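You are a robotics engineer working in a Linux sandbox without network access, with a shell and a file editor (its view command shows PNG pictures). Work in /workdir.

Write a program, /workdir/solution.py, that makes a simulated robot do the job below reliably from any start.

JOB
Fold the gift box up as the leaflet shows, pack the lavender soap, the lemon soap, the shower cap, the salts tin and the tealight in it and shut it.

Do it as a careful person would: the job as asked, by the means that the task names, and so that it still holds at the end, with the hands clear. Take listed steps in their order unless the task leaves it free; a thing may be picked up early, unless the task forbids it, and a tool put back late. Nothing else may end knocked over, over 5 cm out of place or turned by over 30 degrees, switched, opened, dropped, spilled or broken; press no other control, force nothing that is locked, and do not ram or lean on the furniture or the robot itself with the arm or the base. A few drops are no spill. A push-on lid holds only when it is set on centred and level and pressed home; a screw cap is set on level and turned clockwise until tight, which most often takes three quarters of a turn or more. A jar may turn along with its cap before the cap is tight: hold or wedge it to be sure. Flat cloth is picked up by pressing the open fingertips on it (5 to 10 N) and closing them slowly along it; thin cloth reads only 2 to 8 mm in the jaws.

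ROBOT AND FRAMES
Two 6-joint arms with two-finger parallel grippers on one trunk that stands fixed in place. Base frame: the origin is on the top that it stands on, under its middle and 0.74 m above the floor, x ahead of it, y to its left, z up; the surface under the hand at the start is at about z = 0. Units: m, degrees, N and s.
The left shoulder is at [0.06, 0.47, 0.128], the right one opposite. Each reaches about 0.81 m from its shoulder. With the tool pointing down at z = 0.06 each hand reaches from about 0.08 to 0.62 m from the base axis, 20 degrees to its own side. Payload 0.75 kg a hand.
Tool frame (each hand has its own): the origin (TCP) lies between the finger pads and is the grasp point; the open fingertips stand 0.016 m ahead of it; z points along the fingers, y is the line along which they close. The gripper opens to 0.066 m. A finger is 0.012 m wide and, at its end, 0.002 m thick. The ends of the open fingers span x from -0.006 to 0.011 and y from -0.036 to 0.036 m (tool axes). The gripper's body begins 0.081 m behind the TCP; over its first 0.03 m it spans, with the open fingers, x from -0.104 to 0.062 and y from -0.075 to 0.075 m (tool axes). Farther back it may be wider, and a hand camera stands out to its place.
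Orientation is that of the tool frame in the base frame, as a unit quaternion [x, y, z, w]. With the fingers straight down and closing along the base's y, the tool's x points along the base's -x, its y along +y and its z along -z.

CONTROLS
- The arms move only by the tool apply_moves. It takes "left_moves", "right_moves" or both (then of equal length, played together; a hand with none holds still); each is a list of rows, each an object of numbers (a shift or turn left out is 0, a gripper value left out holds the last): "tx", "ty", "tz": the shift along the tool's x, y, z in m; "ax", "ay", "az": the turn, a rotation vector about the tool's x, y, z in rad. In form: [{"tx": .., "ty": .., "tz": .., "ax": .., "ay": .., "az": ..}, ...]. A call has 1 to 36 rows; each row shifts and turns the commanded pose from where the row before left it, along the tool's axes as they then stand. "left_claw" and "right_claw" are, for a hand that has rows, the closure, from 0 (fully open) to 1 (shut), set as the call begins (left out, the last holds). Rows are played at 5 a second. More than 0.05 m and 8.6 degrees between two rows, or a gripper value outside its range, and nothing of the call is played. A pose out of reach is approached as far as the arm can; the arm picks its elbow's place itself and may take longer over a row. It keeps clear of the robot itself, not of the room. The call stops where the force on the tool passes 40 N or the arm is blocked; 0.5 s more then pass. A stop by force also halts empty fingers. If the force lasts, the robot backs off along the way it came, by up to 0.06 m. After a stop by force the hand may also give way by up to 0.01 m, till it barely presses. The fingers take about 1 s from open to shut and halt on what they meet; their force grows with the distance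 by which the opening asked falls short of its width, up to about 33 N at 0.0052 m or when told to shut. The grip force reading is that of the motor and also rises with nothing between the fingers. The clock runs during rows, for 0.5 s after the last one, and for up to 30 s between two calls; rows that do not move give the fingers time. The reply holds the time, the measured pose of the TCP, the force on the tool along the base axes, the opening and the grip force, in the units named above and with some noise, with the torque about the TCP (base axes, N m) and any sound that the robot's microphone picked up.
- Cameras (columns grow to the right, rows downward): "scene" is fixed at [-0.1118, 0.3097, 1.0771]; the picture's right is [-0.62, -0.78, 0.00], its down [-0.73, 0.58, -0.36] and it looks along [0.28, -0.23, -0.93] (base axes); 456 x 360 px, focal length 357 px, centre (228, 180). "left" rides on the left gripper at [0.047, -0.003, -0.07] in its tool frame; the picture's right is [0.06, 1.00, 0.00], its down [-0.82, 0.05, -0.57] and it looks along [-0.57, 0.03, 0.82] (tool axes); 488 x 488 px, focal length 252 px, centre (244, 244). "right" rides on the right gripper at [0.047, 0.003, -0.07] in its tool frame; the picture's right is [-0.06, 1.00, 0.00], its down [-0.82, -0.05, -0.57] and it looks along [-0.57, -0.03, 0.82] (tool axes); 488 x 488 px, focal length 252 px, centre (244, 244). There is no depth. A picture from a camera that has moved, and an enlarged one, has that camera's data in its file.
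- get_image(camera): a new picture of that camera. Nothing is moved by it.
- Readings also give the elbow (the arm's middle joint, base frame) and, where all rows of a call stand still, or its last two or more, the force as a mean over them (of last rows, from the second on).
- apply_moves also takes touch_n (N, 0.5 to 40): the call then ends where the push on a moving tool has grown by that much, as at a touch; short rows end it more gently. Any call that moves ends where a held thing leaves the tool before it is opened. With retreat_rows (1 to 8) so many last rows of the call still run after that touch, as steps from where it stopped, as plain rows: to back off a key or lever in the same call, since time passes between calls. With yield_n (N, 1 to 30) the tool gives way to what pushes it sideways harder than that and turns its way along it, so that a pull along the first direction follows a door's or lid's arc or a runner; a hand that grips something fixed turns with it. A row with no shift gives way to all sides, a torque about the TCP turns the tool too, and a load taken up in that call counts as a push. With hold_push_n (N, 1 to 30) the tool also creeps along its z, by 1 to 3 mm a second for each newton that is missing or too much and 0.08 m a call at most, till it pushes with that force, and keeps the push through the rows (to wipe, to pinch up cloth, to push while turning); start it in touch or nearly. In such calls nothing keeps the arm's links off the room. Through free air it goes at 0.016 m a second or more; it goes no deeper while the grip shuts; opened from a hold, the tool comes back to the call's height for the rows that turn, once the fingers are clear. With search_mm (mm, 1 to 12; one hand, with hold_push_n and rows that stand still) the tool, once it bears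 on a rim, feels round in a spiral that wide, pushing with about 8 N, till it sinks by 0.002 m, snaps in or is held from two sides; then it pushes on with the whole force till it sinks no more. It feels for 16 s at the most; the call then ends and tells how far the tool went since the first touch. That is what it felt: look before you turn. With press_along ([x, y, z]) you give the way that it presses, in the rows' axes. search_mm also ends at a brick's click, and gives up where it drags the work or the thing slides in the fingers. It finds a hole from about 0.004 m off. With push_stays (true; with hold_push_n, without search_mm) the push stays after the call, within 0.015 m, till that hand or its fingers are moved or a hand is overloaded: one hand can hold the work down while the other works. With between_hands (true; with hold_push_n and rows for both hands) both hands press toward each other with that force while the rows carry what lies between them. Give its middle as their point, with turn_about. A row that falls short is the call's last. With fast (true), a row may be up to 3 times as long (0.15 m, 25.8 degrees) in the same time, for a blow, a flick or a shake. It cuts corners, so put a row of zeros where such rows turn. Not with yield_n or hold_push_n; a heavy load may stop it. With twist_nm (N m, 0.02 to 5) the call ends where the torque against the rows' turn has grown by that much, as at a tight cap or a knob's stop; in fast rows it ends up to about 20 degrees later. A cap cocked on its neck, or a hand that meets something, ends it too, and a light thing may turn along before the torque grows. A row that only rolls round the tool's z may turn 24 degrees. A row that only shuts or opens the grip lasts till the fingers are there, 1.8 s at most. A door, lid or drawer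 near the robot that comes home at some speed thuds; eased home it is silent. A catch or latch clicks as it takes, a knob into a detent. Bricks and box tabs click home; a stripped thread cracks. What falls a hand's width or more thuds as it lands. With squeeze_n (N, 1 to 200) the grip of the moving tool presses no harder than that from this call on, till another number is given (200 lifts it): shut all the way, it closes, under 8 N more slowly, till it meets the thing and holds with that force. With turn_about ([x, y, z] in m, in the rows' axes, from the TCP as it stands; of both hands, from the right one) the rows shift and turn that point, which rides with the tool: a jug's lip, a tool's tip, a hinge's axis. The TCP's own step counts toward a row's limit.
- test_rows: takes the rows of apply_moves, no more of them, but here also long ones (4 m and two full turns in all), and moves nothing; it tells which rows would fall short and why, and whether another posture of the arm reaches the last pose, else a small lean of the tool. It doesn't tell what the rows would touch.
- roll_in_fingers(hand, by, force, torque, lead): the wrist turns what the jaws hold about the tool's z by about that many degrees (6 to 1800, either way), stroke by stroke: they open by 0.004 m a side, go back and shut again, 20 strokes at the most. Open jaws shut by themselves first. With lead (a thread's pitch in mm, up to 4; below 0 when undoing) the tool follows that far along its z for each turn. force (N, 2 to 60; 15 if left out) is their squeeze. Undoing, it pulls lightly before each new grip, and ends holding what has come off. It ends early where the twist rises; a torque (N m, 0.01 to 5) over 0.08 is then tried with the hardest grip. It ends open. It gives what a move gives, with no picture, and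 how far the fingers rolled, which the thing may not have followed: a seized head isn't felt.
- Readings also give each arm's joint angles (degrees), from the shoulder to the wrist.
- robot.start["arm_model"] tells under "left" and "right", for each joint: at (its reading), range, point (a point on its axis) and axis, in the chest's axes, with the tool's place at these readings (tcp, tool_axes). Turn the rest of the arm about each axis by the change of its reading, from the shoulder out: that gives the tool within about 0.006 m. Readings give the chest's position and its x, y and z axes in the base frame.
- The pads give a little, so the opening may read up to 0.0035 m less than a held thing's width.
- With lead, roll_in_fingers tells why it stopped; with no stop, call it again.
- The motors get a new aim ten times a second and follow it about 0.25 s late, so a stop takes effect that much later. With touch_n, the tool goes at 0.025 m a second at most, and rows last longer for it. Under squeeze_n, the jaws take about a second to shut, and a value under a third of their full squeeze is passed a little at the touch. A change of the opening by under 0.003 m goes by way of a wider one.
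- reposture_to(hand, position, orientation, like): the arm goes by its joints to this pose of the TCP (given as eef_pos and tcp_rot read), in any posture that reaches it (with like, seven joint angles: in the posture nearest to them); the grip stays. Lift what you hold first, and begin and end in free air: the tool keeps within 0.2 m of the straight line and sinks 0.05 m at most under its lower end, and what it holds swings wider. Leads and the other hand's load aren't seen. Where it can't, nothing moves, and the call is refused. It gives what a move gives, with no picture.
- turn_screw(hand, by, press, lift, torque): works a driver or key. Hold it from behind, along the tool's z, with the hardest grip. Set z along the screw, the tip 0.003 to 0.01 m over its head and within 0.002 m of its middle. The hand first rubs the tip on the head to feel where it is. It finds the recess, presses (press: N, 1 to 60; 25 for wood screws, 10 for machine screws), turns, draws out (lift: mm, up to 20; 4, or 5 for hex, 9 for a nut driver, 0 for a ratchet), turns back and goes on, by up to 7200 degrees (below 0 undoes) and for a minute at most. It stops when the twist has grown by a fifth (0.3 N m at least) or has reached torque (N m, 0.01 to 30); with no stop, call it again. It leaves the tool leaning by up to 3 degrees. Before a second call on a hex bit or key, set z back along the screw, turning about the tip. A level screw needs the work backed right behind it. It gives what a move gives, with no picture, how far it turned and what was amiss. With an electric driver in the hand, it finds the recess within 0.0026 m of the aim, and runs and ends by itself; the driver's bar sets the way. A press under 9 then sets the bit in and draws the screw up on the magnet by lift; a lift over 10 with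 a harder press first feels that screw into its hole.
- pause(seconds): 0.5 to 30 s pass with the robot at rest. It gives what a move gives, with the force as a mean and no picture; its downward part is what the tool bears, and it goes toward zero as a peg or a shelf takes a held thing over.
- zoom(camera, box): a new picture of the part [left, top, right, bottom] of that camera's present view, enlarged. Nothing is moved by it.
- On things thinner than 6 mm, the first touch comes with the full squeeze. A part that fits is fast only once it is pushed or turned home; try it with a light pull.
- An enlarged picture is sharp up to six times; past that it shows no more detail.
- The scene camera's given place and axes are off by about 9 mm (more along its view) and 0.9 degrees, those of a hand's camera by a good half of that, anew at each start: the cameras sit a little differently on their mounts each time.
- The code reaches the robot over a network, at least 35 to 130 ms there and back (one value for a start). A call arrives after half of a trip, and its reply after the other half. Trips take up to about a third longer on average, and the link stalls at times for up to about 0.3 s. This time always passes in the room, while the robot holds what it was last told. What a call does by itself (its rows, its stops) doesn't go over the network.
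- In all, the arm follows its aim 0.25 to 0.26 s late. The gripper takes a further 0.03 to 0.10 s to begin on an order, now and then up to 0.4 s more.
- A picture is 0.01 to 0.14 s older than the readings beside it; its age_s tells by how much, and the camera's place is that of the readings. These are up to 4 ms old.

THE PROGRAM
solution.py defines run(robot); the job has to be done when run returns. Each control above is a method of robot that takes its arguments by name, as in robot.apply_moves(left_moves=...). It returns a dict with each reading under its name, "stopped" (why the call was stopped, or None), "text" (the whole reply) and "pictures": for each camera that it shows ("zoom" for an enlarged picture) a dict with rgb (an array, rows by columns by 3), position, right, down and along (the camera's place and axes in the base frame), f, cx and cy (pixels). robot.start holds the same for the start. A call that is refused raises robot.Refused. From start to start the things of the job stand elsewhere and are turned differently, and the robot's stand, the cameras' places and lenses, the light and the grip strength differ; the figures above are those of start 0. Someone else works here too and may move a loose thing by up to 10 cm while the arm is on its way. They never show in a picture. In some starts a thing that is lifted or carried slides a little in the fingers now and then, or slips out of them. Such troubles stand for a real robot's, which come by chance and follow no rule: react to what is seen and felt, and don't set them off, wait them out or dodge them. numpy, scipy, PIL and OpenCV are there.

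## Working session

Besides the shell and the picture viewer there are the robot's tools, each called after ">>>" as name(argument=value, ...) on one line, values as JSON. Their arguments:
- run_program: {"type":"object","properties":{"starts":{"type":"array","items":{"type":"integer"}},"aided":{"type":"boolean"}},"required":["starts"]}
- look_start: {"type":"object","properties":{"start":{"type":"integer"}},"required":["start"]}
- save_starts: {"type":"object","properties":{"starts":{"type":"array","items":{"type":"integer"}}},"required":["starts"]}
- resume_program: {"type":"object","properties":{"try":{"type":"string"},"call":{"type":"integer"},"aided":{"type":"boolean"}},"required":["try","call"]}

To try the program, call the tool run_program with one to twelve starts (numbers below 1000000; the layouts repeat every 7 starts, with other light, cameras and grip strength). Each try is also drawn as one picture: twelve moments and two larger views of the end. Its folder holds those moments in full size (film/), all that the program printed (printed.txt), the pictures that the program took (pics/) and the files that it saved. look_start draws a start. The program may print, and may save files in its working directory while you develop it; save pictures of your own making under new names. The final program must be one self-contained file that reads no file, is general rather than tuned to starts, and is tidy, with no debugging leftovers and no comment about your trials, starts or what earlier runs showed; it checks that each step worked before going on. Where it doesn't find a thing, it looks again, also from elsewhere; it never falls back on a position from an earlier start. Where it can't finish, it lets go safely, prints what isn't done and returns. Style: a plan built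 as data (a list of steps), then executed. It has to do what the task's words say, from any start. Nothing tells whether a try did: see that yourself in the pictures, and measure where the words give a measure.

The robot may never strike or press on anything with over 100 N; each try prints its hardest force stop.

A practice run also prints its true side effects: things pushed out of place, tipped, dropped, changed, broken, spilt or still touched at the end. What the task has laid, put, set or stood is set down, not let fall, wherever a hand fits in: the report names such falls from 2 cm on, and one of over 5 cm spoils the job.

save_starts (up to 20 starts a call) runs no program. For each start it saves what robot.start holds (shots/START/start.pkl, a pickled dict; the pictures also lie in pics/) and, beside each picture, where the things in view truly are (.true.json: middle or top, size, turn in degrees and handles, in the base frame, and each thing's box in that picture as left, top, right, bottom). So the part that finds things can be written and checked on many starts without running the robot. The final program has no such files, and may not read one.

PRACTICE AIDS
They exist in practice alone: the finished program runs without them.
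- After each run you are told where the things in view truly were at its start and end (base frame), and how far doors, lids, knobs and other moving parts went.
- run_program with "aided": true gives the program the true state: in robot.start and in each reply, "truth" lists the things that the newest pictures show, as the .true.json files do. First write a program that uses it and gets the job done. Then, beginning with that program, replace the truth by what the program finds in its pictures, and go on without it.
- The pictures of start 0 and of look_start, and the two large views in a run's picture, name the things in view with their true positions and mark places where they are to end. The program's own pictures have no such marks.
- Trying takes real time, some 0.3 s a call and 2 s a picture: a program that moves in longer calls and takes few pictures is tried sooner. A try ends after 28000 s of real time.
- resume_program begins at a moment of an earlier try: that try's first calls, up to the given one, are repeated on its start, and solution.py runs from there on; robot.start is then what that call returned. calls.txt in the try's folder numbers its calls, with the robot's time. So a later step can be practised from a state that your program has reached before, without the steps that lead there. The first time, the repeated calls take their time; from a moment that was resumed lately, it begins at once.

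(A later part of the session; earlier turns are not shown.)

>>> run_program(starts=[19,26,33,34,35,36,37,38,39,40,41,42], aided=true)

```text
start 19: the program ran to its end; ended at 3307 s after 1311 calls; force stops 0; side effects: wb salts was dropped, not set down; salts tin was let fall 14 cm into its place; picture: runs/089_start19/film.png
truly, at the start (base frame, m): gift box middle [0.124, 0.208, 0.002], turned 151.0 degrees; gift box inside top [0.123, 0.206, 0.003], turned 151.0 degrees; lemon soap middle [0.263, -0.229, 0.01], turned -5.0 degrees; shower cap middle [0.236, -0.352, 0.009], turned 2.0 degrees; salts tin middle [0.196, -0.109, 0.01], turned -120.0 degrees; tealight middle [0.018, -0.215, 0.009], turned -128.0 degrees; socket cup middle [0.32, -0.11, 0.018], turned -98.0 degrees; gift box left back ear middle [0.179, 0.043, 0.002], turned to 0.0 degrees (shut 90.0, open 0.0); gift box left side middle [0.236, 0.146, 0.002], turned to 0.0 degrees (shut 90.0, open 0.0); gift box left lid wing middle [0.113, -0.055, 0.002], turned to 0.0 degrees (shut 90.0, open 0.0); leaflet middle [0.462, 0.185, 0.133], turned -82.0 degrees; gift box back wall middle [0.067, 0.104, 0.002], turned to -0.0 degrees (shut 90.0, open 0.0); gift box left front ear middle [0.293, 0.249, 0.002], turned to -0.0 degrees (shut 90.0, open 0.0); gift box lid middle [0.012, 0.005, 0.002], turned to 0.0 degrees (shut 90.0, open 0.0); gift box front wall middle [0.181, 0.311, 0.002], turned to -0.0 degrees (shut 90.0, open 0.0); gift box lid flap middle [-0.04, -0.09, 0.002], turned to 0.0 degrees (shut 90.0, open 0.0)
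truly, at the end (base frame, m): gift box middle [0.185, 0.048, 0.002], turned 165.0 degrees; lavender soap middle [0.22, -0.004, 0.013], turned 76.0 degrees; gift box inside top [0.185, 0.046, 0.003], turned 165.0 degrees; lemon soap middle [0.127, 0.02, 0.013], turned 75.0 degrees; shower cap middle [0.236, -0.352, 0.009], turned 2.0 degrees; salts tin middle [0.422, -0.378, 0.01], turned 145.0 degrees; tealight middle [0.349, -0.388, 0.009], turned 172.0 degrees; gift box left lid wing middle [0.217, -0.203, 0.022], turned to 97.8 degrees (shut 90.0, open 0.0); gift box lid flap middle [0.103, -0.268, 0.022], turned to 66.2 degrees (shut 90.0, open 0.0); leaflet middle [0.462, 0.185, 0.133], turned -82.0 degrees; gift box wall top middle [0.208, 0.134, 0.055], turned to 81.4 degrees (shut 90.0, open 0.0); gift box front wall middle [0.209, 0.137, 0.028], turned to 89.5 degrees (shut 90.0, open 0.0); gift box inner wall middle [0.207, 0.13, 0.029], turned to 97.8 degrees (shut 90.0, open 0.0); gift box lid middle [0.127, -0.176, 0.002], turned to -0.0 degrees (shut 90.0, open 0.0); socket cup middle [0.32, -0.11, 0.018], turned -98.0 degrees
truly, parts that move: gift box left back ear turns from 90 (shut) to 0 (open) degrees: 0 at the start, -38 to 163.2 on the way, 88.3 at the end; gift box left side turns from 90 (shut) to 0 (open) degrees: 0 at the start, 0 to 149.1 on the way, 89.7 at the end; gift box left lid wing turns from 90 (shut) to 0 (open) degrees: 0 at the start, 0 to 164.1 on the way, 97.8 at the end; gift box back wall turns from 90 (shut) to 0 (open) degrees: -0 at the start, -0.2 to 0.4 on the way, 0 at the end; gift box left front ear turns from 90 (shut) to 0 (open) degrees: -0 at the start, -38.1 to 152.7 on the way, 89.6 at the end; gift box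 lid turns from 90 (shut) to 0 (open) degrees: 0 at the start, -0.2 to 1.2 on the way, -0 at the end; gift box front wall turns from 90 (shut) to 0 (open) degrees: -0 at the start, -0 to 90.5 on the way, 89.5 at the end; gift box lid flap turns from 90 (shut) to 0 (open) degrees: 0 at the start, 0 to 116.3 on the way, 66.2 at the end
fold the lid's wings and flap up: no free way for the left hand
fold the lid's wings and flap up: no free way for the left hand
fold the lid's wings and flap up: a pose was out of reach
pack the five items: the salts tin is not to be found
pack the five items: the salts tin is not to be found
pack the five items: the salts tin is not to be found
pack the five items: the salts tin is not to be found
pack the five items: the salts tin is not to be found
pack the five items: the salts tin is not to be found
pack the five items: the salts tin is not to be found
pack the five items: the salts tin is not to be found
pack the five items: the salts tin is not to be found
pack the five items: the salts tin is not to be found
pack the five items: the salts tin is not to be found
pack the five items: the salts tin is not to be found
pack the five items: the salts tin is not to be found
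pack the five items: the salts tin is not to be found
pack the five items: the salts tin is not to be found
pack the five items: the salts tin is not to be found
pack the five items: the salts tin is not to be found
Stopped (it did not work in 14 more tries). Not done: pack the five items; see that wings and flap still stand; raise the back wall and shut the lid.

start 26: the program ran to its end; ended at 1539 s after 684 calls; force stops 0; side effects: none; picture: runs/089_start26/film.png
truly, at the start (base frame, m): gift box middle [0.124, 0.208, 0.002], turned 151.0 degrees; lavender soap middle [0.123, -0.231, 0.01], turned -55.0 degrees; gift box inside top [0.123, 0.206, 0.003], turned 151.0 degrees; lemon soap middle [0.263, -0.229, 0.01], turned -5.0 degrees; shower cap middle [0.236, -0.352, 0.009], turned 2.0 degrees; salts tin middle [0.196, -0.109, 0.01], turned -120.0 degrees; tealight middle [0.018, -0.215, 0.009], turned -128.0 degrees; socket cup middle [0.32, -0.11, 0.018], turned -98.0 degrees; gift box left back ear middle [0.179, 0.043, 0.002], turned to 0.0 degrees (shut 90.0, open 0.0); gift box left side middle [0.236, 0.146, 0.002], turned to 0.0 degrees (shut 90.0, open 0.0); leaflet middle [0.462, 0.185, 0.133], turned -82.0 degrees; gift box left lid wing middle [0.113, -0.055, 0.002], turned to 0.0 degrees (shut 90.0, open 0.0); gift box left front ear middle [0.293, 0.249, 0.002], turned to -0.0 degrees (shut 90.0, open 0.0); gift box back wall middle [0.067, 0.104, 0.002], turned to -0.0 degrees (shut 90.0, open 0.0); gift box lid middle [0.012, 0.005, 0.002], turned to 0.0 degrees (shut 90.0, open 0.0); gift box front wall middle [0.181, 0.311, 0.002], turned to -0.0 degrees (shut 90.0, open 0.0)
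truly, at the end (base frame, m): leaflet middle [0.462, 0.185, 0.133], turned -82.0 degrees; gift box wall top middle [0.183, 0.143, 0.055], turned to 80.7 degrees (shut 90.0, open 0.0); gift box front wall middle [0.183, 0.146, 0.028], turned to 89.5 degrees (shut 90.0, open 0.0); gift box inner wall middle [0.182, 0.139, 0.03], turned to 98.4 degrees (shut 90.0, open 0.0); gift box lid flap middle [0.182, 0.134, 0.029], turned to 86.4 degrees (shut 90.0, open 0.0); socket cup middle [0.32, -0.11, 0.018], turned -98.0 degrees
truly, parts that move: gift box left back ear turns from 90 (shut) to 0 (open) degrees: 0 at the start, -29 to 162.5 on the way, 90 at the end; gift box left side turns from 90 (shut) to 0 (open) degrees: 0 at the start, 0 to 147.2 on the way, 89.4 at the end; gift box left lid wing turns from 90 (shut) to 0 (open) degrees: 0 at the start, 0 to 160.7 on the way, 89.2 at the end; gift box left front ear turns from 90 (shut) to 0 (open) degrees: -0 at the start, -29.1 to 152.5 on the way, 89.6 at the end; gift box back wall turns from 90 (shut) to 0 (open) degrees: -0 at the start, -0.7 to 90.5 on the way, 87.7 at the end; gift box lid turns from 90 (shut) to 0 (open) degrees: 0 at the start, -2.6 to 93.4 on the way, 93.4 at the end; gift box front wall turns from 90 (shut) to 0 (open) degrees: -0 at the start, -0 to 90.6 on the way, 89.5 at the end; gift box inner wall turns from 90 (shut) to 0 (open) degrees: -0 at the start, -0 to 100.4 on the way, 98.4 at the end
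turn the four ears in: stopped in row 8 (right hand): the held thing left the tool; the commanded pose is now the measured one
fold the lid's wings and flap up: no free way for the left hand
fold the lid's wings and flap up: no free way for the left hand
The box is folded, packed and shut.

start 33: the program ran to its end; ended at 1365 s after 612 calls; force stops 0; side effects: none; picture: runs/089_start33/film.png
truly, at the start (base frame, m): gift box middle [0.124, 0.208, 0.002], turned 151.0 degrees; lavender soap middle [0.123, -0.231, 0.01], turned -55.0 degrees; lemon soap middle [0.263, -0.229, 0.01], turned -5.0 degrees; shower cap middle [0.236, -0.352, 0.009], turned 2.0 degrees; salts tin middle [0.196, -0.109, 0.01], turned -120.0 degrees; tealight middle [0.018, -0.215, 0.009], turned -128.0 degrees; socket cup middle [0.32, -0.11, 0.018], turned -98.0 degrees; gift box left back ear middle [0.179, 0.043, 0.002], turned to 0.0 degrees (shut 90.0, open 0.0); gift box left side middle [0.236, 0.146, 0.002], turned to 0.0 degrees (shut 90.0, open 0.0); leaflet middle [0.462, 0.185, 0.133], turned -82.0 degrees; gift box left lid wing middle [0.113, -0.055, 0.002], turned to 0.0 degrees (shut 90.0, open 0.0); gift box left front ear middle [0.293, 0.249, 0.002], turned to -0.0 degrees (shut 90.0, open 0.0); gift box back wall middle [0.067, 0.104, 0.002], turned to -0.0 degrees (shut 90.0, open 0.0); gift box lid middle [0.012, 0.005, 0.002], turned to 0.0 degrees (shut 90.0, open 0.0); gift box front wall middle [0.181, 0.311, 0.002], turned to -0.0 degrees (shut 90.0, open 0.0); gift box wall top middle [0.196, 0.337, 0.002], turned to -0.0 degrees (shut 90.0, open 0.0)
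truly, at the end (base frame, m): gift box inside top [0.209, 0.026, 0.003], turned 150.0 degrees; leaflet middle [0.462, 0.185, 0.133], turned -82.0 degrees; gift box wall top middle [0.254, 0.104, 0.055], turned to 81.8 degrees (shut 90.0, open 0.0); socket cup middle [0.32, -0.11, 0.018], turned -98.0 degrees; gift box front wall middle [0.256, 0.107, 0.028], turned to 89.5 degrees (shut 90.0, open 0.0)
truly, parts that move: gift box left back ear turns from 90 (shut) to 0 (open) degrees: 0 at the start, -29.5 to 165.3 on the way, 89.5 at the end; gift box left side turns from 90 (shut) to 0 (open) degrees: 0 at the start, 0 to 147.3 on the way, 91.1 at the end; gift box left lid wing turns from 90 (shut) to 0 (open) degrees: 0 at the start, 0 to 157.3 on the way, 89.4 at the end; gift box left front ear turns from 90 (shut) to 0 (open) degrees: -0 at the start, -29.5 to 152.5 on the way, 89.6 at the end; gift box back wall turns from 90 (shut) to 0 (open) degrees: -0 at the start, -0.1 to 90.7 on the way, 87.7 at the end; gift box lid turns from 90 (shut) to 0 (open) degrees: 0 at the start, -4.2 to 94.4 on the way, 94.4 at the end; gift box front wall turns from 90 (shut) to 0 (open) degrees: -0 at the start, -0 to 90.5 on the way, 89.5 at the end; gift box wall top turns from 90 (shut) to 0 (open) degrees: -0 at the start, -0 to 98.1 on the way, 81.8 at the end
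The box is folded, packed and shut.

start 34: the program ran to its end; ended at 1373 s after 590 calls; force stops 3, the hardest at 51 N; side effects: none; picture: runs/089_start34/film.png
truly, at the start (base frame, m): gift box middle [0.168, -0.202, 0.002], turned 2.0 degrees; lavender soap middle [0.17, 0.356, 0.01], turned 118.0 degrees; lemon soap middle [0.089, 0.291, 0.01], turned 177.0 degrees; shower cap middle [0.256, 0.416, 0.009], turned 179.0 degrees; salts tin middle [0.187, 0.232, 0.01], turned 62.0 degrees; tealight middle [0.293, 0.212, 0.009], turned 121.0 degrees; gift box right lid wing middle [0.278, 0.037, 0.002], turned to 0.0 degrees (shut 90.0, open 0.0); gift box right back ear middle [0.292, -0.08, 0.002], turned to 0.0 degrees (shut 90.0, open 0.0); gift box lid middle [0.161, 0.03, 0.002], turned to 0.0 degrees (shut 90.0, open 0.0); gift box back wall middle [0.165, -0.083, 0.002], turned to -0.0 degrees (shut 90.0, open 0.0); gift box lid flap middle [0.157, 0.138, 0.002], turned to 0.0 degrees (shut 90.0, open 0.0); gift box right side middle [0.296, -0.198, 0.002], turned to 0.0 degrees (shut 90.0, open 0.0); gift box left lid wing middle [0.043, 0.029, 0.002], turned to 0.0 degrees (shut 90.0, open 0.0); gift box left back ear middle [0.037, -0.088, 0.002], turned to 0.0 degrees (shut 90.0, open 0.0); socket cup middle [-0.02, 0.16, 0.018], turned 82.0 degrees; gift box left side middle [0.04, -0.206, 0.002], turned to 0.0 degrees (shut 90.0, open 0.0)
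truly, at the end (base frame, m): gift box middle [0.102, -0.149, 0.002], turned -26.0 degrees; lavender soap middle [0.093, -0.073, 0.014], turned 85.0 degrees; gift box inside top [0.103, -0.147, 0.003], turned -26.0 degrees; lemon soap middle [0.168, -0.13, 0.013], turned 64.0 degrees; shower cap middle [0.099, -0.125, 0.012], turned 175.0 degrees; salts tin middle [0.129, -0.189, 0.013], turned 69.0 degrees; tealight middle [0.137, -0.086, 0.012], turned 127.0 degrees; gift box right side middle [0.193, -0.193, 0.028], turned to 89.9 degrees (shut 90.0, open 0.0); gift box wall top middle [0.063, -0.228, 0.055], turned to 76.7 degrees (shut 90.0, open 0.0); gift box inner wall middle [0.065, -0.225, 0.03], turned to 102.3 degrees (shut 90.0, open 0.0); gift box lid flap middle [0.199, 0.051, 0.18], turned to 64.7 degrees (shut 90.0, open 0.0)
truly, parts that move: gift box right lid wing turns from 90 (shut) to 0 (open) degrees: 0 at the start, 0 to 163 on the way, 89.7 at the end; gift box right back ear turns from 90 (shut) to 0 (open) degrees: 0 at the start, -43.4 to 163.8 on the way, 96.8 at the end; gift box lid turns from 90 (shut) to 0 (open) degrees: 0 at the start, -2.7 to 88.4 on the way, 44.4 at the end; gift box back wall turns from 90 (shut) to 0 (open) degrees: -0 at the start, -0.3 to 90.5 on the way, 13.9 at the end; gift box lid flap turns from 90 (shut) to 0 (open) degrees: 0 at the start, 0 to 114 on the way, 64.7 at the end; gift box right side turns from 90 (shut) to 0 (open) degrees: 0 at the start, 0 to 150.5 on the way, 89.9 at the end; gift box left lid wing turns from 90 (shut) to 0 (open) degrees: 0 at the start, 0 to 155.7 on the way, 78 at the end; gift box left back ear turns from 90 (shut) to 0 (open) degrees: 0 at the start, -46.3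 to 164.1 on the way, 80.7 at the end
raise the back wall and shut the lid: stopped in row 21 (left hand): the force on the tool passed its limit at 40 N (the readings are from after the stop); the commanded pose is now the measured one
raise the back wall and shut the lid: a pose was out of reach
raise the back wall and shut the lid: stopped in row 3 (right hand): the force on the tool passed its limit at 51 N (the readings are from after the stop); the commanded pose is now the measured one
raise the back wall and shut the lid: stopped in row 3 (right hand): the force on the tool passed its limit at 50 N (the readings are from after the stop); the commanded pose is now the measured one
raise the back wall and shut the lid: a pose was out of reach
raise the back wall and shut the lid: there is no room for the fingers
raise the back wall and shut the lid: there is no room for the fingers
raise the back wall and shut the lid: there is no room for the fingers
raise the back wall and shut the lid: there is no room for the fingers
raise the back wall and shut the lid: there is no room for the fingers
raise the back wall and shut the lid: there is no room for the fingers
raise the back wall and shut the lid: there is no room for the fingers
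raise the back wall and shut the lid: there is no room for the fingers
raise the back wall and shut the lid: there is no room for the fingers
raise the back wall and shut the lid: there is no room for the fingers
Stopped (it did not work in 14 more tries). Not done: raise the back wall and shut the lid.

start 35: the program ran to its end; ended at 2535 s after 1041 calls; force stops 2, the hardest at 48 N; side effects: none; picture: runs/089_start35/film.png
truly, at the start (base frame, m): gift box middle [0.054, 0.174, 0.002], turned 177.0 degrees; lavender soap middle [-0.007, -0.293, 0.01], turned -89.0 degrees; gift box inside top [0.054, 0.172, 0.003], turned 177.0 degrees; lemon soap middle [0.235, -0.161, 0.01], turned 27.0 degrees; shower cap middle [0.214, -0.365, 0.009], turned -2.0 degrees; salts tin middle [0.139, -0.264, 0.01], turned -96.0 degrees; tealight middle [0.06, -0.262, 0.009], turned -76.0 degrees; socket cup middle [0.32, -0.11, 0.018], turned -98.0 degrees; gift box left back ear middle [0.176, 0.05, 0.002], turned to 0.0 degrees (shut 90.0, open 0.0); gift box left lid wing middle [0.161, -0.066, 0.002], turned to 0.0 degrees (shut 90.0, open 0.0); gift box left side middle [0.182, 0.168, 0.002], turned to 0.0 degrees (shut 90.0, open 0.0); leaflet middle [0.428, 0.255, 0.133], turned -89.0 degrees; gift box back wall middle [0.048, 0.055, 0.002], turned to -0.0 degrees (shut 90.0, open 0.0); gift box lid middle [0.043, -0.057, 0.002], turned to 0.0 degrees (shut 90.0, open 0.0); gift box lid flap middle [0.038, -0.166, 0.002], turned to 0.0 degrees (shut 90.0, open 0.0); gift box left front ear middle [0.187, 0.285, 0.002], turned to -0.0 degrees (shut 90.0, open 0.0)
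truly, at the end (base frame, m): gift box middle [0.134, 0.116, 0.002], turned -154.0 degrees; lavender soap middle [0.206, 0.105, 0.013], turned -53.0 degrees; gift box inside top [0.134, 0.114, 0.003], turned -154.0 degrees; lemon soap middle [0.102, 0.04, 0.013], turned 100.0 degrees; shower cap middle [0.148, 0.079, 0.012], turned 80.0 degrees; salts tin middle [0.104, 0.097, 0.013], turned -70.0 degrees; tealight middle [0.184, 0.061, 0.012], turned -44.0 degrees; leaflet middle [0.428, 0.255, 0.133], turned -89.0 degrees; gift box left side middle [0.225, 0.161, 0.028], turned to 88.8 degrees (shut 90.0, open 0.0); gift box wall top middle [0.095, 0.195, 0.056], turned to 72.9 degrees (shut 90.0, open 0.0); gift box front wall middle [0.093, 0.198, 0.028], turned to 89.8 degrees (shut 90.0, open 0.0)
truly, parts that move: gift box left back ear turns from 90 (shut) to 0 (open) degrees: 0 at the start, -26 to 163.5 on the way, 96.6 at the end; gift box left lid wing turns from 90 (shut) to 0 (open) degrees: 0 at the start, 0 to 160.7 on the way, 89.2 at the end; gift box left side turns from 90 (shut) to 0 (open) degrees: 0 at the start, 0 to 145.6 on the way, 88.8 at the end; gift box back wall turns from 90 (shut) to 0 (open) degrees: -0 at the start, -0.1 to 90.5 on the way, 18.2 at the end; gift box lid turns from 90 (shut) to 0 (open) degrees: 0 at the start, -1.9 to 120.5 on the way, 64.7 at the end; gift box lid flap turns from 90 (shut) to 0 (open) degrees: 0 at the start, 0 to 112.8 on the way, 64.4 at the end; gift box left front ear turns from 90 (shut) to 0 (open) degrees: -0 at the start, -26.1 to 151 on the way, 89.9 at the end; gift box front wall turns from 90 (shut) to 0 (open) degrees: -0 at the start, -0 to 90.6 on the way, 89.8 at the end
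stand the front wall up and roll it over: stopped in row 2 (left hand): the held thing left the tool; the commanded pose is now the measured one
raise the back wall and shut the lid: the back wall has not come up
raise the back wall and shut the lid: stopped in row 6 (right hand): the force on the tool passed its limit at 40 N (the readings are from after the stop); the commanded pose is now the measured one
raise the back wall and shut the lid: the back wall has not come up
raise the back wall and shut the lid: the back wall has not come up
raise the back wall and shut the lid: the back wall has not come up
raise the back wall and shut the lid: the back wall has not come up
raise the back wall and shut the lid: the back wall has not come up
raise the back wall and shut the lid: a pose was out of reach
raise the back wall and shut the lid: stopped in row 12 (right hand): the force on the tool passed its limit at 48 N (the readings are from after the stop); the commanded pose is now the measured one
raise the back wall and shut the lid: a pose was out of reach
raise the back wall and shut the lid: a pose was out of reach
raise the back wall and shut the lid: the back wall has not come up
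raise the back wall and shut the lid: the back wall has not come up
Stopped (it did not work in 14 more tries). Not done: raise the back wall and shut the lid.

start 36: the program ran to its end; ended at 1403 s after 629 calls; force stops 1, the hardest at 61 N; side effects: none; picture: runs/089_start36/film.png
truly, at the start (base frame, m): gift box middle [0.151, -0.222, 0.002], turned 4.0 degrees; lavender soap middle [0.271, 0.378, 0.01], turned 110.0 degrees; gift box inside top [0.15, -0.22, 0.003], turned 4.0 degrees; lemon soap middle [0.108, 0.326, 0.01], turned -141.0 degrees; shower cap middle [0.199, 0.511, 0.009], turned 153.0 degrees; salts tin middle [0.151, 0.215, 0.01], turned 77.0 degrees; tealight middle [0.241, 0.302, 0.009], turned 86.0 degrees; gift box right front ear middle [0.287, -0.33, 0.002], turned to -0.0 degrees (shut 90.0, open 0.0); gift box inner wall middle [0.163, -0.399, 0.002], turned to -0.0 degrees (shut 90.0, open 0.0); gift box wall top middle [0.161, -0.37, 0.002], turned to -0.0 degrees (shut 90.0, open 0.0); gift box front wall middle [0.159, -0.34, 0.002], turned to -0.0 degrees (shut 90.0, open 0.0); gift box right side middle [0.278, -0.213, 0.002], turned to 0.0 degrees (shut 90.0, open 0.0); gift box lid flap middle [0.126, 0.117, 0.002], turned to 0.0 degrees (shut 90.0, open 0.0); gift box left front ear middle [0.031, -0.348, 0.002], turned to -0.0 degrees (shut 90.0, open 0.0); gift box right back ear middle [0.27, -0.096, 0.002], turned to 0.0 degrees (shut 90.0, open 0.0)
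truly, at the end (base frame, m): gift box wall top middle [0.194, -0.109, 0.055], turned to 80.7 degrees (shut 90.0, open 0.0)
truly, parts that move: gift box right front ear turns from 90 (shut) to 0 (open) degrees: -0 at the start, -59.6 to 152.6 on the way, 89.6 at the end; gift box inner wall turns from 90 (shut) to 0 (open) degrees: -0 at the start, -0 to 100.5 on the way, 98.4 at the end; gift box wall top turns from 90 (shut) to 0 (open) degrees: -0 at the start, -0 to 98.4 on the way, 80.7 at the end; gift box front wall turns from 90 (shut) to 0 (open) degrees: -0 at the start, -0 to 90.5 on the way, 89.5 at the end; gift box right side turns from 90 (shut) to 0 (open) degrees: 0 at the start, 0 to 155.1 on the way, 90.5 at the end; gift box lid flap turns from 90 (shut) to 0 (open) degrees: 0 at the start, 0 to 117.8 on the way, 86.5 at the end; gift box left front ear turns from 90 (shut) to 0 (open) degrees: -0 at the start, -25.3 to 153.2 on the way, 89.6 at the end; gift box right back ear turns from 90 (shut) to 0 (open) degrees: 0 at the start, -59.5 to 165.5 on the way, 89.5 at the end
stand the front wall up and roll it over: stopped in row 3 (right hand): the force on the tool passed its limit at 61 N (the readings are from after the stop); the commanded pose is now the measured one
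stand the front wall up and roll it over: a pose was out of reach
The box is folded, packed and shut.

start 37: the program ran to its end; ended at 2058 s after 819 calls; force stops 2, the hardest at 41 N; side effects: none; picture: runs/089_start37/film.png
truly, at the start (base frame, m): gift box middle [0.076, 0.246, 0.002], turned 147.0 degrees; lavender soap middle [0.069, -0.32, 0.01], turned -84.0 degrees; gift box inside top [0.075, 0.245, 0.003], turned 147.0 degrees; lemon soap middle [0.124, -0.169, 0.01], turned 20.0 degrees; shower cap middle [0.216, -0.44, 0.009], turned -2.0 degrees; salts tin middle [0.205, -0.09, 0.01], turned -101.0 degrees; tealight middle [0.041, -0.141, 0.009], turned -80.0 degrees; socket cup middle [0.32, -0.11, 0.018], turned -98.0 degrees; gift box left back ear middle [0.121, 0.078, 0.002], turned to 0.0 degrees (shut 90.0, open 0.0); gift box left side middle [0.184, 0.177, 0.002], turned to 0.0 degrees (shut 90.0, open 0.0); gift box left lid wing middle [0.049, -0.015, 0.002], turned to 0.0 degrees (shut 90.0, open 0.0); leaflet middle [0.457, 0.246, 0.133], turned -92.0 degrees; gift box left front ear middle [0.247, 0.276, 0.002], turned to -0.0 degrees (shut 90.0, open 0.0); gift box back wall middle [0.012, 0.147, 0.002], turned to -0.0 degrees (shut 90.0, open 0.0); gift box lid middle [-0.048, 0.051, 0.002], turned to -0.0 degrees (shut 90.0, open 0.0); gift box front wall middle [0.14, 0.346, 0.002], turned to -0.0 degrees (shut 90.0, open 0.0)
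truly, at the end (base frame, m): gift box middle [0.198, 0.223, 0.002], turned -165.0 degrees; lavender soap middle [0.26, 0.187, 0.013], turned -72.0 degrees; gift box inside top [0.198, 0.222, 0.003], turned -165.0 degrees; lemon soap middle [0.162, 0.164, 0.013], turned 104.0 degrees; shower cap middle [0.23, 0.232, 0.012], turned 18.0 degrees; salts tin middle [0.155, 0.236, 0.013], turned 78.0 degrees; tealight middle [0.211, 0.167, 0.012], turned -63.0 degrees; gift box lid flap middle [0.272, -0.06, 0.11], turned to 68.6 degrees (shut 90.0, open 0.0); gift box right lid wing middle [0.16, -0.007, 0.066], turned to 94.7 degrees (shut 90.0, open 0.0); gift box lid middle [0.254, 0.01, 0.046], turned to 26.2 degrees (shut 90.0, open 0.0); gift box left lid wing middle [0.346, 0.042, 0.066], turned to 89.7 degrees (shut 90.0, open 0.0); gift box right back ear middle [0.149, 0.123, 0.028], turned to 96.2 degrees (shut 90.0, open 0.0); gift box back wall middle [0.228, 0.109, 0.003], turned to 2.8 degrees (shut 90.0, open 0.0); socket cup middle [0.32, -0.11, 0.018], turned -98.0 degrees; gift box left back ear middle [0.29, 0.159, 0.029], turned to 94.5 degrees (shut 90.0, open 0.0); gift box right side middle [0.099, 0.197, 0.028], turned to 89.7 degrees (shut 90.0, open 0.0)
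truly, parts that move: gift box left back ear turns from 90 (shut) to 0 (open) degrees: 0 at the start, -67.9 to 164.2 on the way, 94.5 at the end; gift box left side turns from 90 (shut) to 0 (open) degrees: 0 at the start, 0 to 157.7 on the way, 88.8 at the end; gift box left lid wing turns from 90 (shut) to 0 (open) degrees: 0 at the start, 0 to 161 on the way, 89.7 at the end; gift box left front ear turns from 90 (shut) to 0 (open) degrees: -0 at the start, -67.9 to 153.4 on the way, 89.6 at the end; gift box back wall turns from 90 (shut) to 0 (open) degrees: -0 at the start, -0.1 to 90.5 on the way, 2.8 at the end; gift box lid turns from 90 (shut) to 0 (open) degrees: -0 at the start, -4.2 to 74.9 on the way, 26.2 at the end; gift box front wall turns from 90 (shut) to 0 (open) degrees: -0 at the start, -0 to 90.5 on the way, 89.5 at the end; gift box inner wall turns from 90 (shut) to 0 (open) degrees: -0 at the start, -0 to 100.4 on the way, 97.8 at the end
raise the back wall and shut the lid: stopped in row 22 (right hand): the force on the tool passed its limit at 41 N (the readings are from after the stop); the commanded pose is now the measured one
raise the back wall and shut the lid: the back wall has not come up
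raise the back wall and shut the lid: the back wall has not come up
raise the back wall and shut the lid: the back wall has not come up
raise the back wall and shut the lid: stopped in row 4 (left hand): the force on the tool passed its limit at 41 N (the readings are from after the stop); the commanded pose is now the measured one
raise the back wall and shut the lid: the box has moved
raise the back wall and shut the lid: there is no room for the fingers
raise the back wall and shut the lid: there is no room for the fingers
raise the back wall and shut the lid: there is no place to look from
raise the back wall and shut the lid: there is no place to look from
raise the back wall and shut the lid: there is no place to look from
raise the back wall and shut the lid: there is no place to look from
raise the back wall and shut the lid: there is no place to look from
raise the back wall and shut the lid: there is no place to look from
raise the back wall and shut the lid: there is no place to look from
Stopped (it did not work in 14 more tries). Not done: raise the back wall and shut the lid.

start 38: the program ran to its end; ended at 2582 s after 1075 calls; force stops 0; side effects: none; picture: runs/089_start38/film.png
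truly, at the start (base frame, m): gift box middle [0.202, -0.157, 0.002], turned -30.0 degrees; lavender soap middle [0.125, 0.351, 0.01], turned 108.0 degrees; gift box inside top [0.203, -0.155, 0.003], turned -30.0 degrees; lemon soap middle [0.158, 0.256, 0.01], turned -164.0 degrees; shower cap middle [0.273, 0.477, 0.009], turned 134.0 degrees; salts tin middle [0.063, 0.103, 0.01], turned 71.0 degrees; tealight middle [0.318, 0.235, 0.009], turned 76.0 degrees; gift box lid middle [0.318, 0.043, 0.002], turned to 0.0 degrees (shut 90.0, open 0.0); gift box back wall middle [0.262, -0.055, 0.002], turned to -0.0 degrees (shut 90.0, open 0.0); gift box left lid wing middle [0.218, 0.105, 0.002], turned to 0.0 degrees (shut 90.0, open 0.0); gift box left back ear middle [0.151, 0.009, 0.002], turned to 0.0 degrees (shut 90.0, open 0.0); gift box right lid wing middle [0.422, -0.013, 0.002], turned to 0.0 degrees (shut 90.0, open 0.0); gift box lid flap middle [0.373, 0.137, 0.002], turned to 0.0 degrees (shut 90.0, open 0.0); gift box right back ear middle [0.372, -0.119, 0.002], turned to 0.0 degrees (shut 90.0, open 0.0); gift box left side middle [0.091, -0.092, 0.002], turned to 0.0 degrees (shut 90.0, open 0.0); gift box right side middle [0.313, -0.221, 0.002], turned to 0.0 degrees (shut 90.0, open 0.0)
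truly, at the end (base frame, m): gift box middle [0.174, -0.121, 0.002], turned 9.0 degrees; lavender soap middle [0.12, -0.088, 0.013], turned 100.0 degrees; gift box inside top [0.173, -0.12, 0.003], turned 9.0 degrees; lemon soap middle [0.213, -0.072, 0.013], turned -81.0 degrees; shower cap middle [0.139, -0.16, 0.012], turned 10.0 degrees; salts tin middle [0.218, -0.141, 0.013], turned -42.0 degrees; tealight middle [0.318, 0.235, 0.009], turned 76.0 degrees; gift box wall top middle [0.188, -0.209, 0.055], turned to 81.4 degrees (shut 90.0, open 0.0); gift box inner wall middle [0.187, -0.205, 0.029], turned to 97.8 degrees (shut 90.0, open 0.0); gift box lid flap middle [0.121, 0.202, 0.021], turned to 63.1 degrees (shut 90.0, open 0.0); gift box right lid wing middle [0.228, 0.126, 0.022], turned to 99.1 degrees (shut 90.0, open 0.0); gift box right side middle [0.274, -0.105, 0.028], turned to 90.0 degrees (shut 90.0, open 0.0)
truly, parts that move: gift box lid turns from 90 (shut) to 0 (open) degrees: 0 at the start, -0.1 to 0.9 on the way, -0 at the end; gift box back wall turns from 90 (shut) to 0 (open) degrees: -0 at the start, -0.1 to 0.8 on the way, 0 at the end; gift box left lid wing turns from 90 (shut) to 0 (open) degrees: 0 at the start, 0 to 161.3 on the way, 95.8 at the end; gift box left back ear turns from 90 (shut) to 0 (open) degrees: 0 at the start, -38.6 to 162.4 on the way, 87.7 at the end; gift box right lid wing turns from 90 (shut) to 0 (open) degrees: 0 at the start, 0 to 167.2 on the way, 99.1 at the end; gift box lid flap turns from 90 (shut) to 0 (open) degrees: 0 at the start, 0 to 120.9 on the way, 63.1 at the end; gift box right back ear turns from 90 (shut) to 0 (open) degrees: 0 at the start, -46.7 to 164.5 on the way, 88.6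 at the end; gift box left side turns from 90 (shut) to 0 (open) degrees: 0 at the start, 0 to 149.3 on the way, 89.7 at the end
fold the lid's wings and flap up: the flap does not come up
pack the five items: stopped in row 16 (left hand): the held thing left the tool; the commanded pose is now the measured one
pack the five items: the tealight does not stay put
pack the five items: the tealight does not stay put
pack the five items: the tealight does not stay put
pack the five items: the tealight is not to be found
pack the five items: the tealight is not to be found
pack the five items: a pose was out of reach
pack the five items: no way to get at the tealight
pack the five items: no way to get at the tealight
pack the five items: no way to get at the tealight
pack the five items: no way to get at the tealight
pack the five items: no way to get at the tealight
pack the five items: no way to get at the tealight
pack the five items: no way to get at the tealight
pack the five items: no way to get at the tealight
Stopped (it did not work in 14 more tries). Not done: pack the five items; see that wings and flap still stand; raise the back wall and shut the lid.

start 39: the program ran to its end; ended at 1269 s after 564 calls; force stops 0; side effects: none; picture: runs/089_start39/film.png
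truly, at the start (base frame, m): gift box middle [0.229, -0.203, 0.002], turned -8.0 degrees; lavender soap middle [0.191, 0.353, 0.01], turned 120.0 degrees; gift box inside top [0.229, -0.201, 0.003], turned -8.0 degrees; lemon soap middle [0.132, 0.243, 0.01], turned -162.0 degrees; shower cap middle [0.236, 0.468, 0.009], turned -178.0 degrees; salts tin middle [0.221, 0.24, 0.01], turned 62.0 degrees; tealight middle [0.394, 0.271, 0.009], turned 116.0 degrees; gift box right front ear middle [0.339, -0.337, 0.002], turned to -0.0 degrees (shut 90.0, open 0.0); gift box inner wall middle [0.204, -0.379, 0.002], turned to -0.0 degrees (shut 90.0, open 0.0); gift box wall top middle [0.208, -0.35, 0.002], turned to -0.0 degrees (shut 90.0, open 0.0); gift box front wall middle [0.212, -0.32, 0.002], turned to -0.0 degrees (shut 90.0, open 0.0); gift box right side middle [0.355, -0.221, 0.002], turned to 0.0 degrees (shut 90.0, open 0.0); gift box lid flap middle [0.277, 0.133, 0.002], turned to 0.0 degrees (shut 90.0, open 0.0); gift box lid middle [0.261, 0.026, 0.002], turned to 0.0 degrees (shut 90.0, open 0.0); gift box left front ear middle [0.085, -0.301, 0.002], turned to -0.0 degrees (shut 90.0, open 0.0); socket cup middle [0.03, 0.16, 0.018], turned 82.0 degrees
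truly, at the end (base frame, m): gift box wall top middle [0.214, -0.114, 0.055], turned to 81.9 degrees (shut 90.0, open 0.0); gift box front wall middle [0.214, -0.117, 0.028], turned to 89.5 degrees (shut 90.0, open 0.0); gift box inner wall middle [0.214, -0.11, 0.029], turned to 97.2 degrees (shut 90.0, open 0.0); gift box lid flap middle [0.215, -0.105, 0.028], turned to 86.1 degrees (shut 90.0, open 0.0)
truly, parts that move: gift box right front ear turns from 90 (shut) to 0 (open) degrees: -0 at the start, -46.5 to 152.5 on the way, 89.6 at the end; gift box inner wall turns from 90 (shut) to 0 (open) degrees: -0 at the start, -0 to 99.7 on the way, 97.2 at the end; gift box wall top turns from 90 (shut) to 0 (open) degrees: -0 at the start, -0 to 97.8 on the way, 81.9 at the end; gift box front wall turns from 90 (shut) to 0 (open) degrees: -0 at the start, -0 to 90.5 on the way, 89.5 at the end; gift box right side turns from 90 (shut) to 0 (open) degrees: 0 at the start, 0 to 151.3 on the way, 89.8 at the end; gift box lid flap turns from 90 (shut) to 0 (open) degrees: 0 at the start, 0 to 115.2 on the way, 86.1 at the end; gift box lid turns from 90 (shut) to 0 (open) degrees: 0 at the start, -1.1 to 93.7 on the way, 93.7 at the end; gift box left front ear turns from 90 (shut) to 0 (open) degrees: -0 at the start, -31 to 151.7 on the way, 89.6 at the end
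The box is folded, packed and shut.

start 40: the program ran to its end; ended at 1637 s after 708 calls; force stops 1, the hardest at 43 N; side effects: none; picture: runs/089_start40/film.png
truly, at the start (base frame, m): gift box middle [0.124, 0.208, 0.002], turned 151.0 degrees; lavender soap middle [0.123, -0.231, 0.01], turned -55.0 degrees; gift box inside top [0.123, 0.206, 0.003], turned 151.0 degrees; lemon soap middle [0.263, -0.229, 0.01], turned -5.0 degrees; shower cap middle [0.236, -0.352, 0.009], turned 2.0 degrees; salts tin middle [0.196, -0.109, 0.01], turned -120.0 degrees; tealight middle [0.018, -0.215, 0.009], turned -128.0 degrees; socket cup middle [0.32, -0.11, 0.018], turned -98.0 degrees; gift box left back ear middle [0.179, 0.043, 0.002], turned to 0.0 degrees (shut 90.0, open 0.0); gift box left side middle [0.236, 0.146, 0.002], turned to 0.0 degrees (shut 90.0, open 0.0); gift box left lid wing middle [0.113, -0.055, 0.002], turned to 0.0 degrees (shut 90.0, open 0.0); leaflet middle [0.462, 0.185, 0.133], turned -82.0 degrees; gift box back wall middle [0.067, 0.104, 0.002], turned to -0.0 degrees (shut 90.0, open 0.0); gift box left front ear middle [0.293, 0.249, 0.002], turned to -0.0 degrees (shut 90.0, open 0.0); gift box lid middle [0.012, 0.005, 0.002], turned to 0.0 degrees (shut 90.0, open 0.0); gift box lid flap middle [-0.04, -0.09, 0.002], turned to 0.0 degrees (shut 90.0, open 0.0)
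truly, at the end (base frame, m): leaflet middle [0.462, 0.185, 0.133], turned -82.0 degrees; gift box wall top middle [0.188, 0.165, 0.055], turned to 81.6 degrees (shut 90.0, open 0.0); gift box front wall middle [0.188, 0.168, 0.028], turned to 89.5 degrees (shut 90.0, open 0.0); gift box inner wall middle [0.187, 0.161, 0.029], turned to 97.6 degrees (shut 90.0, open 0.0); gift box lid flap middle [0.187, 0.156, 0.026], turned to 85.4 degrees (shut 90.0, open 0.0); socket cup middle [0.32, -0.11, 0.018], turned -98.0 degrees
truly, parts that move: gift box left back ear turns from 90 (shut) to 0 (open) degrees: 0 at the start, -73.3 to 163.3 on the way, 89.5 at the end; gift box left side turns from 90 (shut) to 0 (open) degrees: 0 at the start, 0 to 159.6 on the way, 89.7 at the end; gift box left lid wing turns from 90 (shut) to 0 (open) degrees: 0 at the start, 0 to 163.2 on the way, 89.4 at the end; gift box back wall turns from 90 (shut) to 0 (open) degrees: -0 at the start, -0.1 to 91.2 on the way, 87.8 at the end; gift box left front ear turns from 90 (shut) to 0 (open) degrees: -0 at the start, -73.4 to 152.1 on the way, 89.6 at the end; gift box lid turns from 90 (shut) to 0 (open) degrees: 0 at the start, -5.2 to 94.4 on the way, 94.4 at the end; gift box lid flap turns from 90 (shut) to 0 (open) degrees: 0 at the start, 0 to 127.6 on the way, 85.4 at the end; gift box front wall turns from 90 (shut) to 0 (open) degrees: -0 at the start, -0 to 90.5 on the way, 89.5 at the end
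raise the back wall and shut the lid: stopped in row 3 (right hand): the force on the tool passed its limit at 43 N (the readings are from after the stop); the commanded pose is now the measured one
The box is folded, packed and shut.

start 41: the program ran to its end; ended at 1165 s after 508 calls; force stops 0; side effects: none; picture: runs/089_start41/film.png
truly, at the start (base frame, m): gift box middle [0.168, -0.202, 0.002], turned 2.0 degrees; lavender soap middle [0.171, 0.356, 0.01], turned 118.0 degrees; gift box inside top [0.168, -0.2, 0.003], turned 2.0 degrees; lemon soap middle [0.089, 0.291, 0.01], turned 177.0 degrees; shower cap middle [0.256, 0.416, 0.009], turned 179.0 degrees; salts tin middle [0.187, 0.232, 0.01], turned 62.0 degrees; tealight middle [0.293, 0.212, 0.009], turned 121.0 degrees; gift box right front ear middle [0.3, -0.315, 0.002], turned to -0.0 degrees (shut 90.0, open 0.0); gift box inner wall middle [0.174, -0.379, 0.002], turned to -0.0 degrees (shut 90.0, open 0.0); gift box wall top middle [0.173, -0.35, 0.002], turned to -0.0 degrees (shut 90.0, open 0.0); gift box front wall middle [0.172, -0.32, 0.002], turned to -0.0 degrees (shut 90.0, open 0.0); gift box right side middle [0.296, -0.198, 0.002], turned to 0.0 degrees (shut 90.0, open 0.0); gift box lid flap middle [0.157, 0.138, 0.002], turned to 0.0 degrees (shut 90.0, open 0.0); gift box right lid wing middle [0.279, 0.037, 0.002], turned to 0.0 degrees (shut 90.0, open 0.0); gift box left front ear middle [0.044, -0.323, 0.002], turned to -0.0 degrees (shut 90.0, open 0.0); gift box lid middle [0.161, 0.029, 0.002], turned to 0.0 degrees (shut 90.0, open 0.0)
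truly, at the end (base frame, m): gift box middle [0.188, -0.052, 0.002], turned 0.0 degrees; lavender soap middle [0.138, -0.008, 0.013], turned 91.0 degrees; gift box inside top [0.188, -0.051, 0.003], turned 0.0 degrees; lemon soap middle [0.234, -0.008, 0.013], turned 91.0 degrees; shower cap middle [0.149, -0.082, 0.012], turned 180.0 degrees; salts tin middle [0.226, -0.082, 0.013], turned 94.0 degrees; tealight middle [0.188, -0.009, 0.012], turned 147.0 degrees; gift box lid flap middle [0.188, 0.099, 0.222], turned to 65.3 degrees (shut 90.0, open 0.0); gift box wall top middle [0.187, -0.141, 0.055], turned to 81.3 degrees (shut 90.0, open 0.0); gift box right lid wing middle [0.285, 0.076, 0.132], turned to 89.7 degrees (shut 90.0, open 0.0); gift box lid middle [0.188, 0.096, 0.124], turned to 30.3 degrees (shut 90.0, open 0.0); gift box inner wall middle [0.187, -0.137, 0.03], turned to 97.9 degrees (shut 90.0, open 0.0)
truly, parts that move: gift box right front ear turns from 90 (shut) to 0 (open) degrees: -0 at the start, -52.4 to 153 on the way, 89.6 at the end; gift box inner wall turns from 90 (shut) to 0 (open) degrees: -0 at the start, -0 to 109.3 on the way, 97.9 at the end; gift box wall top turns from 90 (shut) to 0 (open) degrees: -0 at the start, -0 to 98.1 on the way, 81.3 at the end; gift box front wall turns from 90 (shut) to 0 (open) degrees: -0 at the start, -0 to 90.5 on the way, 89.5 at the end; gift box right side turns from 90 (shut) to 0 (open) degrees: 0 at the start, 0 to 152.9 on the way, 90 at the end; gift box lid flap turns from 90 (shut) to 0 (open) degrees: 0 at the start, 0 to 115.4 on the way, 65.3 at the end; gift box right lid wing turns from 90 (shut) to 0 (open) degrees: 0 at the start, 0 to 156.9 on the way, 89.7 at the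 end; gift box left front ear turns from 90 (shut) to 0 (open) degrees: -0 at the start, -48.2 to 153.3 on the way, 89.6 at the end
The box is folded, packed and shut.

start 42: the program ran to its end; ended at 1435 s after 633 calls; force stops 0; side effects: none; picture: runs/089_start42/film.png
truly, at the start (base frame, m): gift box middle [0.054, 0.174, 0.002], turned 177.0 degrees; lavender soap middle [-0.007, -0.293, 0.01], turned -89.0 degrees; gift box inside top [0.054, 0.172, 0.003], turned 177.0 degrees; lemon soap middle [0.235, -0.161, 0.01], turned 27.0 degrees; shower cap middle [0.214, -0.365, 0.009], turned -2.0 degrees; salts tin middle [0.139, -0.264, 0.01], turned -96.0 degrees; tealight middle [0.06, -0.262, 0.009], turned -76.0 degrees; socket cup middle [0.32, -0.11, 0.018], turned -98.0 degrees; gift box left back ear middle [0.176, 0.05, 0.002], turned to 0.0 degrees (shut 90.0, open 0.0); gift box left lid wing middle [0.161, -0.066, 0.002], turned to 0.0 degrees (shut 90.0, open 0.0); gift box left side middle [0.182, 0.168, 0.002], turned to 0.0 degrees (shut 90.0, open 0.0); leaflet middle [0.428, 0.255, 0.133], turned -89.0 degrees; gift box back wall middle [0.048, 0.055, 0.002], turned to -0.0 degrees (shut 90.0, open 0.0); gift box lid middle [0.043, -0.057, 0.002], turned to 0.0 degrees (shut 90.0, open 0.0); gift box lid flap middle [0.038, -0.166, 0.002], turned to 0.0 degrees (shut 90.0, open 0.0); gift box left front ear middle [0.187, 0.285, 0.002], turned to -0.0 degrees (shut 90.0, open 0.0)
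truly, at the end (base frame, m): leaflet middle [0.428, 0.255, 0.133], turned -89.0 degrees; gift box wall top middle [0.176, 0.145, 0.055], turned to 81.8 degrees (shut 90.0, open 0.0); gift box front wall middle [0.176, 0.148, 0.028], turned to 89.5 degrees (shut 90.0, open 0.0); gift box inner wall middle [0.176, 0.141, 0.029], turned to 97.3 degrees (shut 90.0, open 0.0); gift box lid flap middle [0.176, 0.137, 0.029], turned to 86.3 degrees (shut 90.0, open 0.0); socket cup middle [0.32, -0.11, 0.018], turned -98.0 degrees
truly, parts that move: gift box left back ear turns from 90 (shut) to 0 (open) degrees: 0 at the start, -54.3 to 162.3 on the way, 90.4 at the end; gift box left lid wing turns from 90 (shut) to 0 (open) degrees: 0 at the start, 0 to 163.6 on the way, 88.6 at the end; gift box left side turns from 90 (shut) to 0 (open) degrees: 0 at the start, 0 to 153.5 on the way, 89.9 at the end; gift box back wall turns from 90 (shut) to 0 (open) degrees: -0 at the start, -0.1 to 90.8 on the way, 87.7 at the end; gift box lid turns from 90 (shut) to 0 (open) degrees: 0 at the start, -3.9 to 93.5 on the way, 93.5 at the end; gift box lid flap turns from 90 (shut) to 0 (open) degrees: 0 at the start, 0 to 116.7 on the way, 86.3 at the end; gift box left front ear turns from 90 (shut) to 0 (open) degrees: -0 at the start, -54.3 to 152.1 on the way, 89.6 at the end; gift box wall top turns from 90 (shut) to 0 (open) degrees: -0 at the start, -0 to 98.1 on the way, 81.8 at the end
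The box is folded, packed and shut.
```

```bash
cd /workdir; grep -c KNOCK runs/089*/log.txt | tr '\n' ' '; echo; n=$(grep -n "SEARCH salts" runs/089_start19/log.txt | head -1 | cut -d: -f1); sed -n "$((n-22)),$((n+30))p" runs/089_start19/log.txt | cut -c1-150
```

```text
runs/089_start19/log.txt:0 runs/089_start26/log.txt:0 runs/089_start33/log.txt:0 runs/089_start34/log.txt:1 runs/089_start35/log.txt:1 runs/089_start36/log.txt:1 runs/089_start37/log.txt:1 runs/089_start38/log.txt:0 runs/089_start39/log.txt:0 runs/089_start40/log.txt:1 runs/089_start41/log.txt:0 runs/089_start42/log.txt:1 
  530 l t1204 at 0 119 3 err -0.3 -2.6 -0.2 F -1 3 9 w0.0 s2    
  530 r t1204 at 55 271 2 err -0.4 0.8 -0.9 F 0 0 2 w0.1 s1    
  531 l t1206 at 0 119 3 err -0.3 -2.6 -0.1 F 1 -4 13 w0.0 s2    
  531 r t1206 at 54 272 2 err -0.7 1.4 -0.8 F 0 -3 4 w0.1 s1    
SLIDE to 188 50 165
  532 l t1209 at -2 126 3 err -0.9 -1.1 -0.1 F 3 -7 10 w0.0 s2    
  532 r t1209 at 53 280 2 err -0.6 4.3 -0.9 F 2 -7 20 w0.1 s1    
 * 533 scene x1 0.95 box 188 49 165 e(2 0 0.1) 0s
  534 l t1211 at 1 120 39 err 0.1 -0.7 0.7 F -1 4 -1 w0.0 s2    
  534 r t1211 at 57 269 36 err 0.5 -0.5 -1.6 F 0 -1 -1 w0.1 s1    
 * 535 left x1 0.86 box 188 48 165 e(3 0 0.0) 0s
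PART salts tin pack 535 t1211 real1591  box 188 48 165 e(3 0 0.0)
GRASP salts tin right to 159 85
  536 r t1217 at -317 264 64 err 3.4 0.4 -0.8 F 1 0 1 w65.7     
 * sees True 0.83 sal(1 -2 0 0)
  538 r t1220 at -320 264 34 err 0.8 0.4 -1.5 F 1 0 0 w65.7     
  539 r t1221 at -321 264 6 err 0.7 0.7 1.3 F 2 0 2 w65.7 s1    
  540 r t1224 at -323 262 7 err -1.2 -1.5 2 F 1 0 0 w48.7 s1    
  541 l t1230 at -4 -435 270 err -2.6 2.5 8 F -1 1 0 w0.0 s2    
  542 r t1232 at -300 197 219 err -338.6 225.3 146.3 F -5 -4 2 w20.7  stopped in row 11 (right hand): the held thing left the tool; the commanded pose
  543 r t1234 at -302 207 232 err -1.3 10.1 13.2 F -3 -5 2 w0.0     
  544 r t1236 at -303 206 233 err -2.1 9.1 14.2 F 0 -1 -1 w65.8     
SEARCH salts tin sal(-3 57 0 0)
  548 l t1243 at -64 -264 299 err -3.4 3.2 -0.8 F 2 -1 -2 w65.9     
  550 r t1250 at -207 306 315 err 4.2 13.2 15.2 F -1 0 0 w65.8     
  553 l t1255 at 18 -191 302 err -1.4 3.3 -1.8 F -1 3 2 w65.9     
  555 r t1260 at -106 270 304 err -0.5 0.3 0.3 F -1 -2 2 w65.8     
  557 l t1264 at 82 -155 302 err 0.6 1.5 -1.9 F -1 2 0 w65.9     
  559 r t1268 at -33 270 305 err -0.4 1.4 0.8 F 0 -1 0 w65.8     
  562 l t1275 at -77 -109 301 err -1.1 -0.9 1.6 F 0 0 1 w65.9     
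  564 r t1281 at -145 150 305 err 0.3 1.8 5.7 F 1 6 -4 w65.8     
  566 l t1288 at -1 -437 261 err 0.2 0.5 -1.1 F -2 0 2 w65.9     
  567 r t1293 at -243 471 257 err 1.1 0.3 -5 F -2 0 2 w65.8     
  570 l t1306 at -60 -268 300 err 0.5 0.5 0.5 F 2 -1 -3 w65.9     
  573 r t1318 at -211 294 300 err 0.1 -0.7 0.7 F -1 1 -1 w65.8     
  576 l t1323 at 19 -193 303 err 0.4 1.2 -1.2 F -3 1 2 w65.9     
  578 r t1328 at -106 269 303 err -0.4 -0.7 -0.9 F -1 -2 1 w65.8     
  580 l t1332 at 82 -155 303 err 0.6 1.3 -0.9 F -1 3 2 w65.9     
  582 r t1336 at -33 268 302 err -0.5 -0.9 -1.6 F 0 -2 1 w65.8     
  585 l t1341 at -78 -111 302 err -0.8 -2.5 2.9 F 2 -2 -3 w65.9     
  587 r t1345 at -146 148 303 err -0.3 0.8 3.9 F 0 0 -1 w65.8     
  589 l t1350 at -1 -436 260 err -0.4 1.6 -2 F -2 0 2 w65.9     
  590 r t1356 at -242 471 259 err 1.6 0.3 -3.6 F -2 0 1 w65.8     
!!! pack the five items: the salts tin is not to be found
 * 592 scene x1 0.96 box 187 48 165 e(2 0 0.1) 0s
SEARCH salts tin sal?
  593 l t1364 at -63 -267 302 err -0.5 -0.5 2 F 2 -1 -1 w65.9     
  595 r t1370 at -211 293 302 err -0.4 -0.5 2.2 F 1 0 0 w65.8     
  598 l t1376 at 17 -193 302 err -0.7 1 -1.8 F -3 2 3 w65.9     
  600 r t1381 at -105 271 302 err -0.1 0.5 -1.9 F 0 0 0 w65.8     
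  602 l t1385 at 81 -157 302 err 1 -0.1 -1.9 F -3 2 3 w65.9     
  604 r t1389 at -33 268 304 err -0.1 -0.3 0.3 F 0 -1 0 w65.8     
  607 l t1397 at -80 -111 302 err -2.2 -2.4 3 F -1 1 1 w65.9     
```

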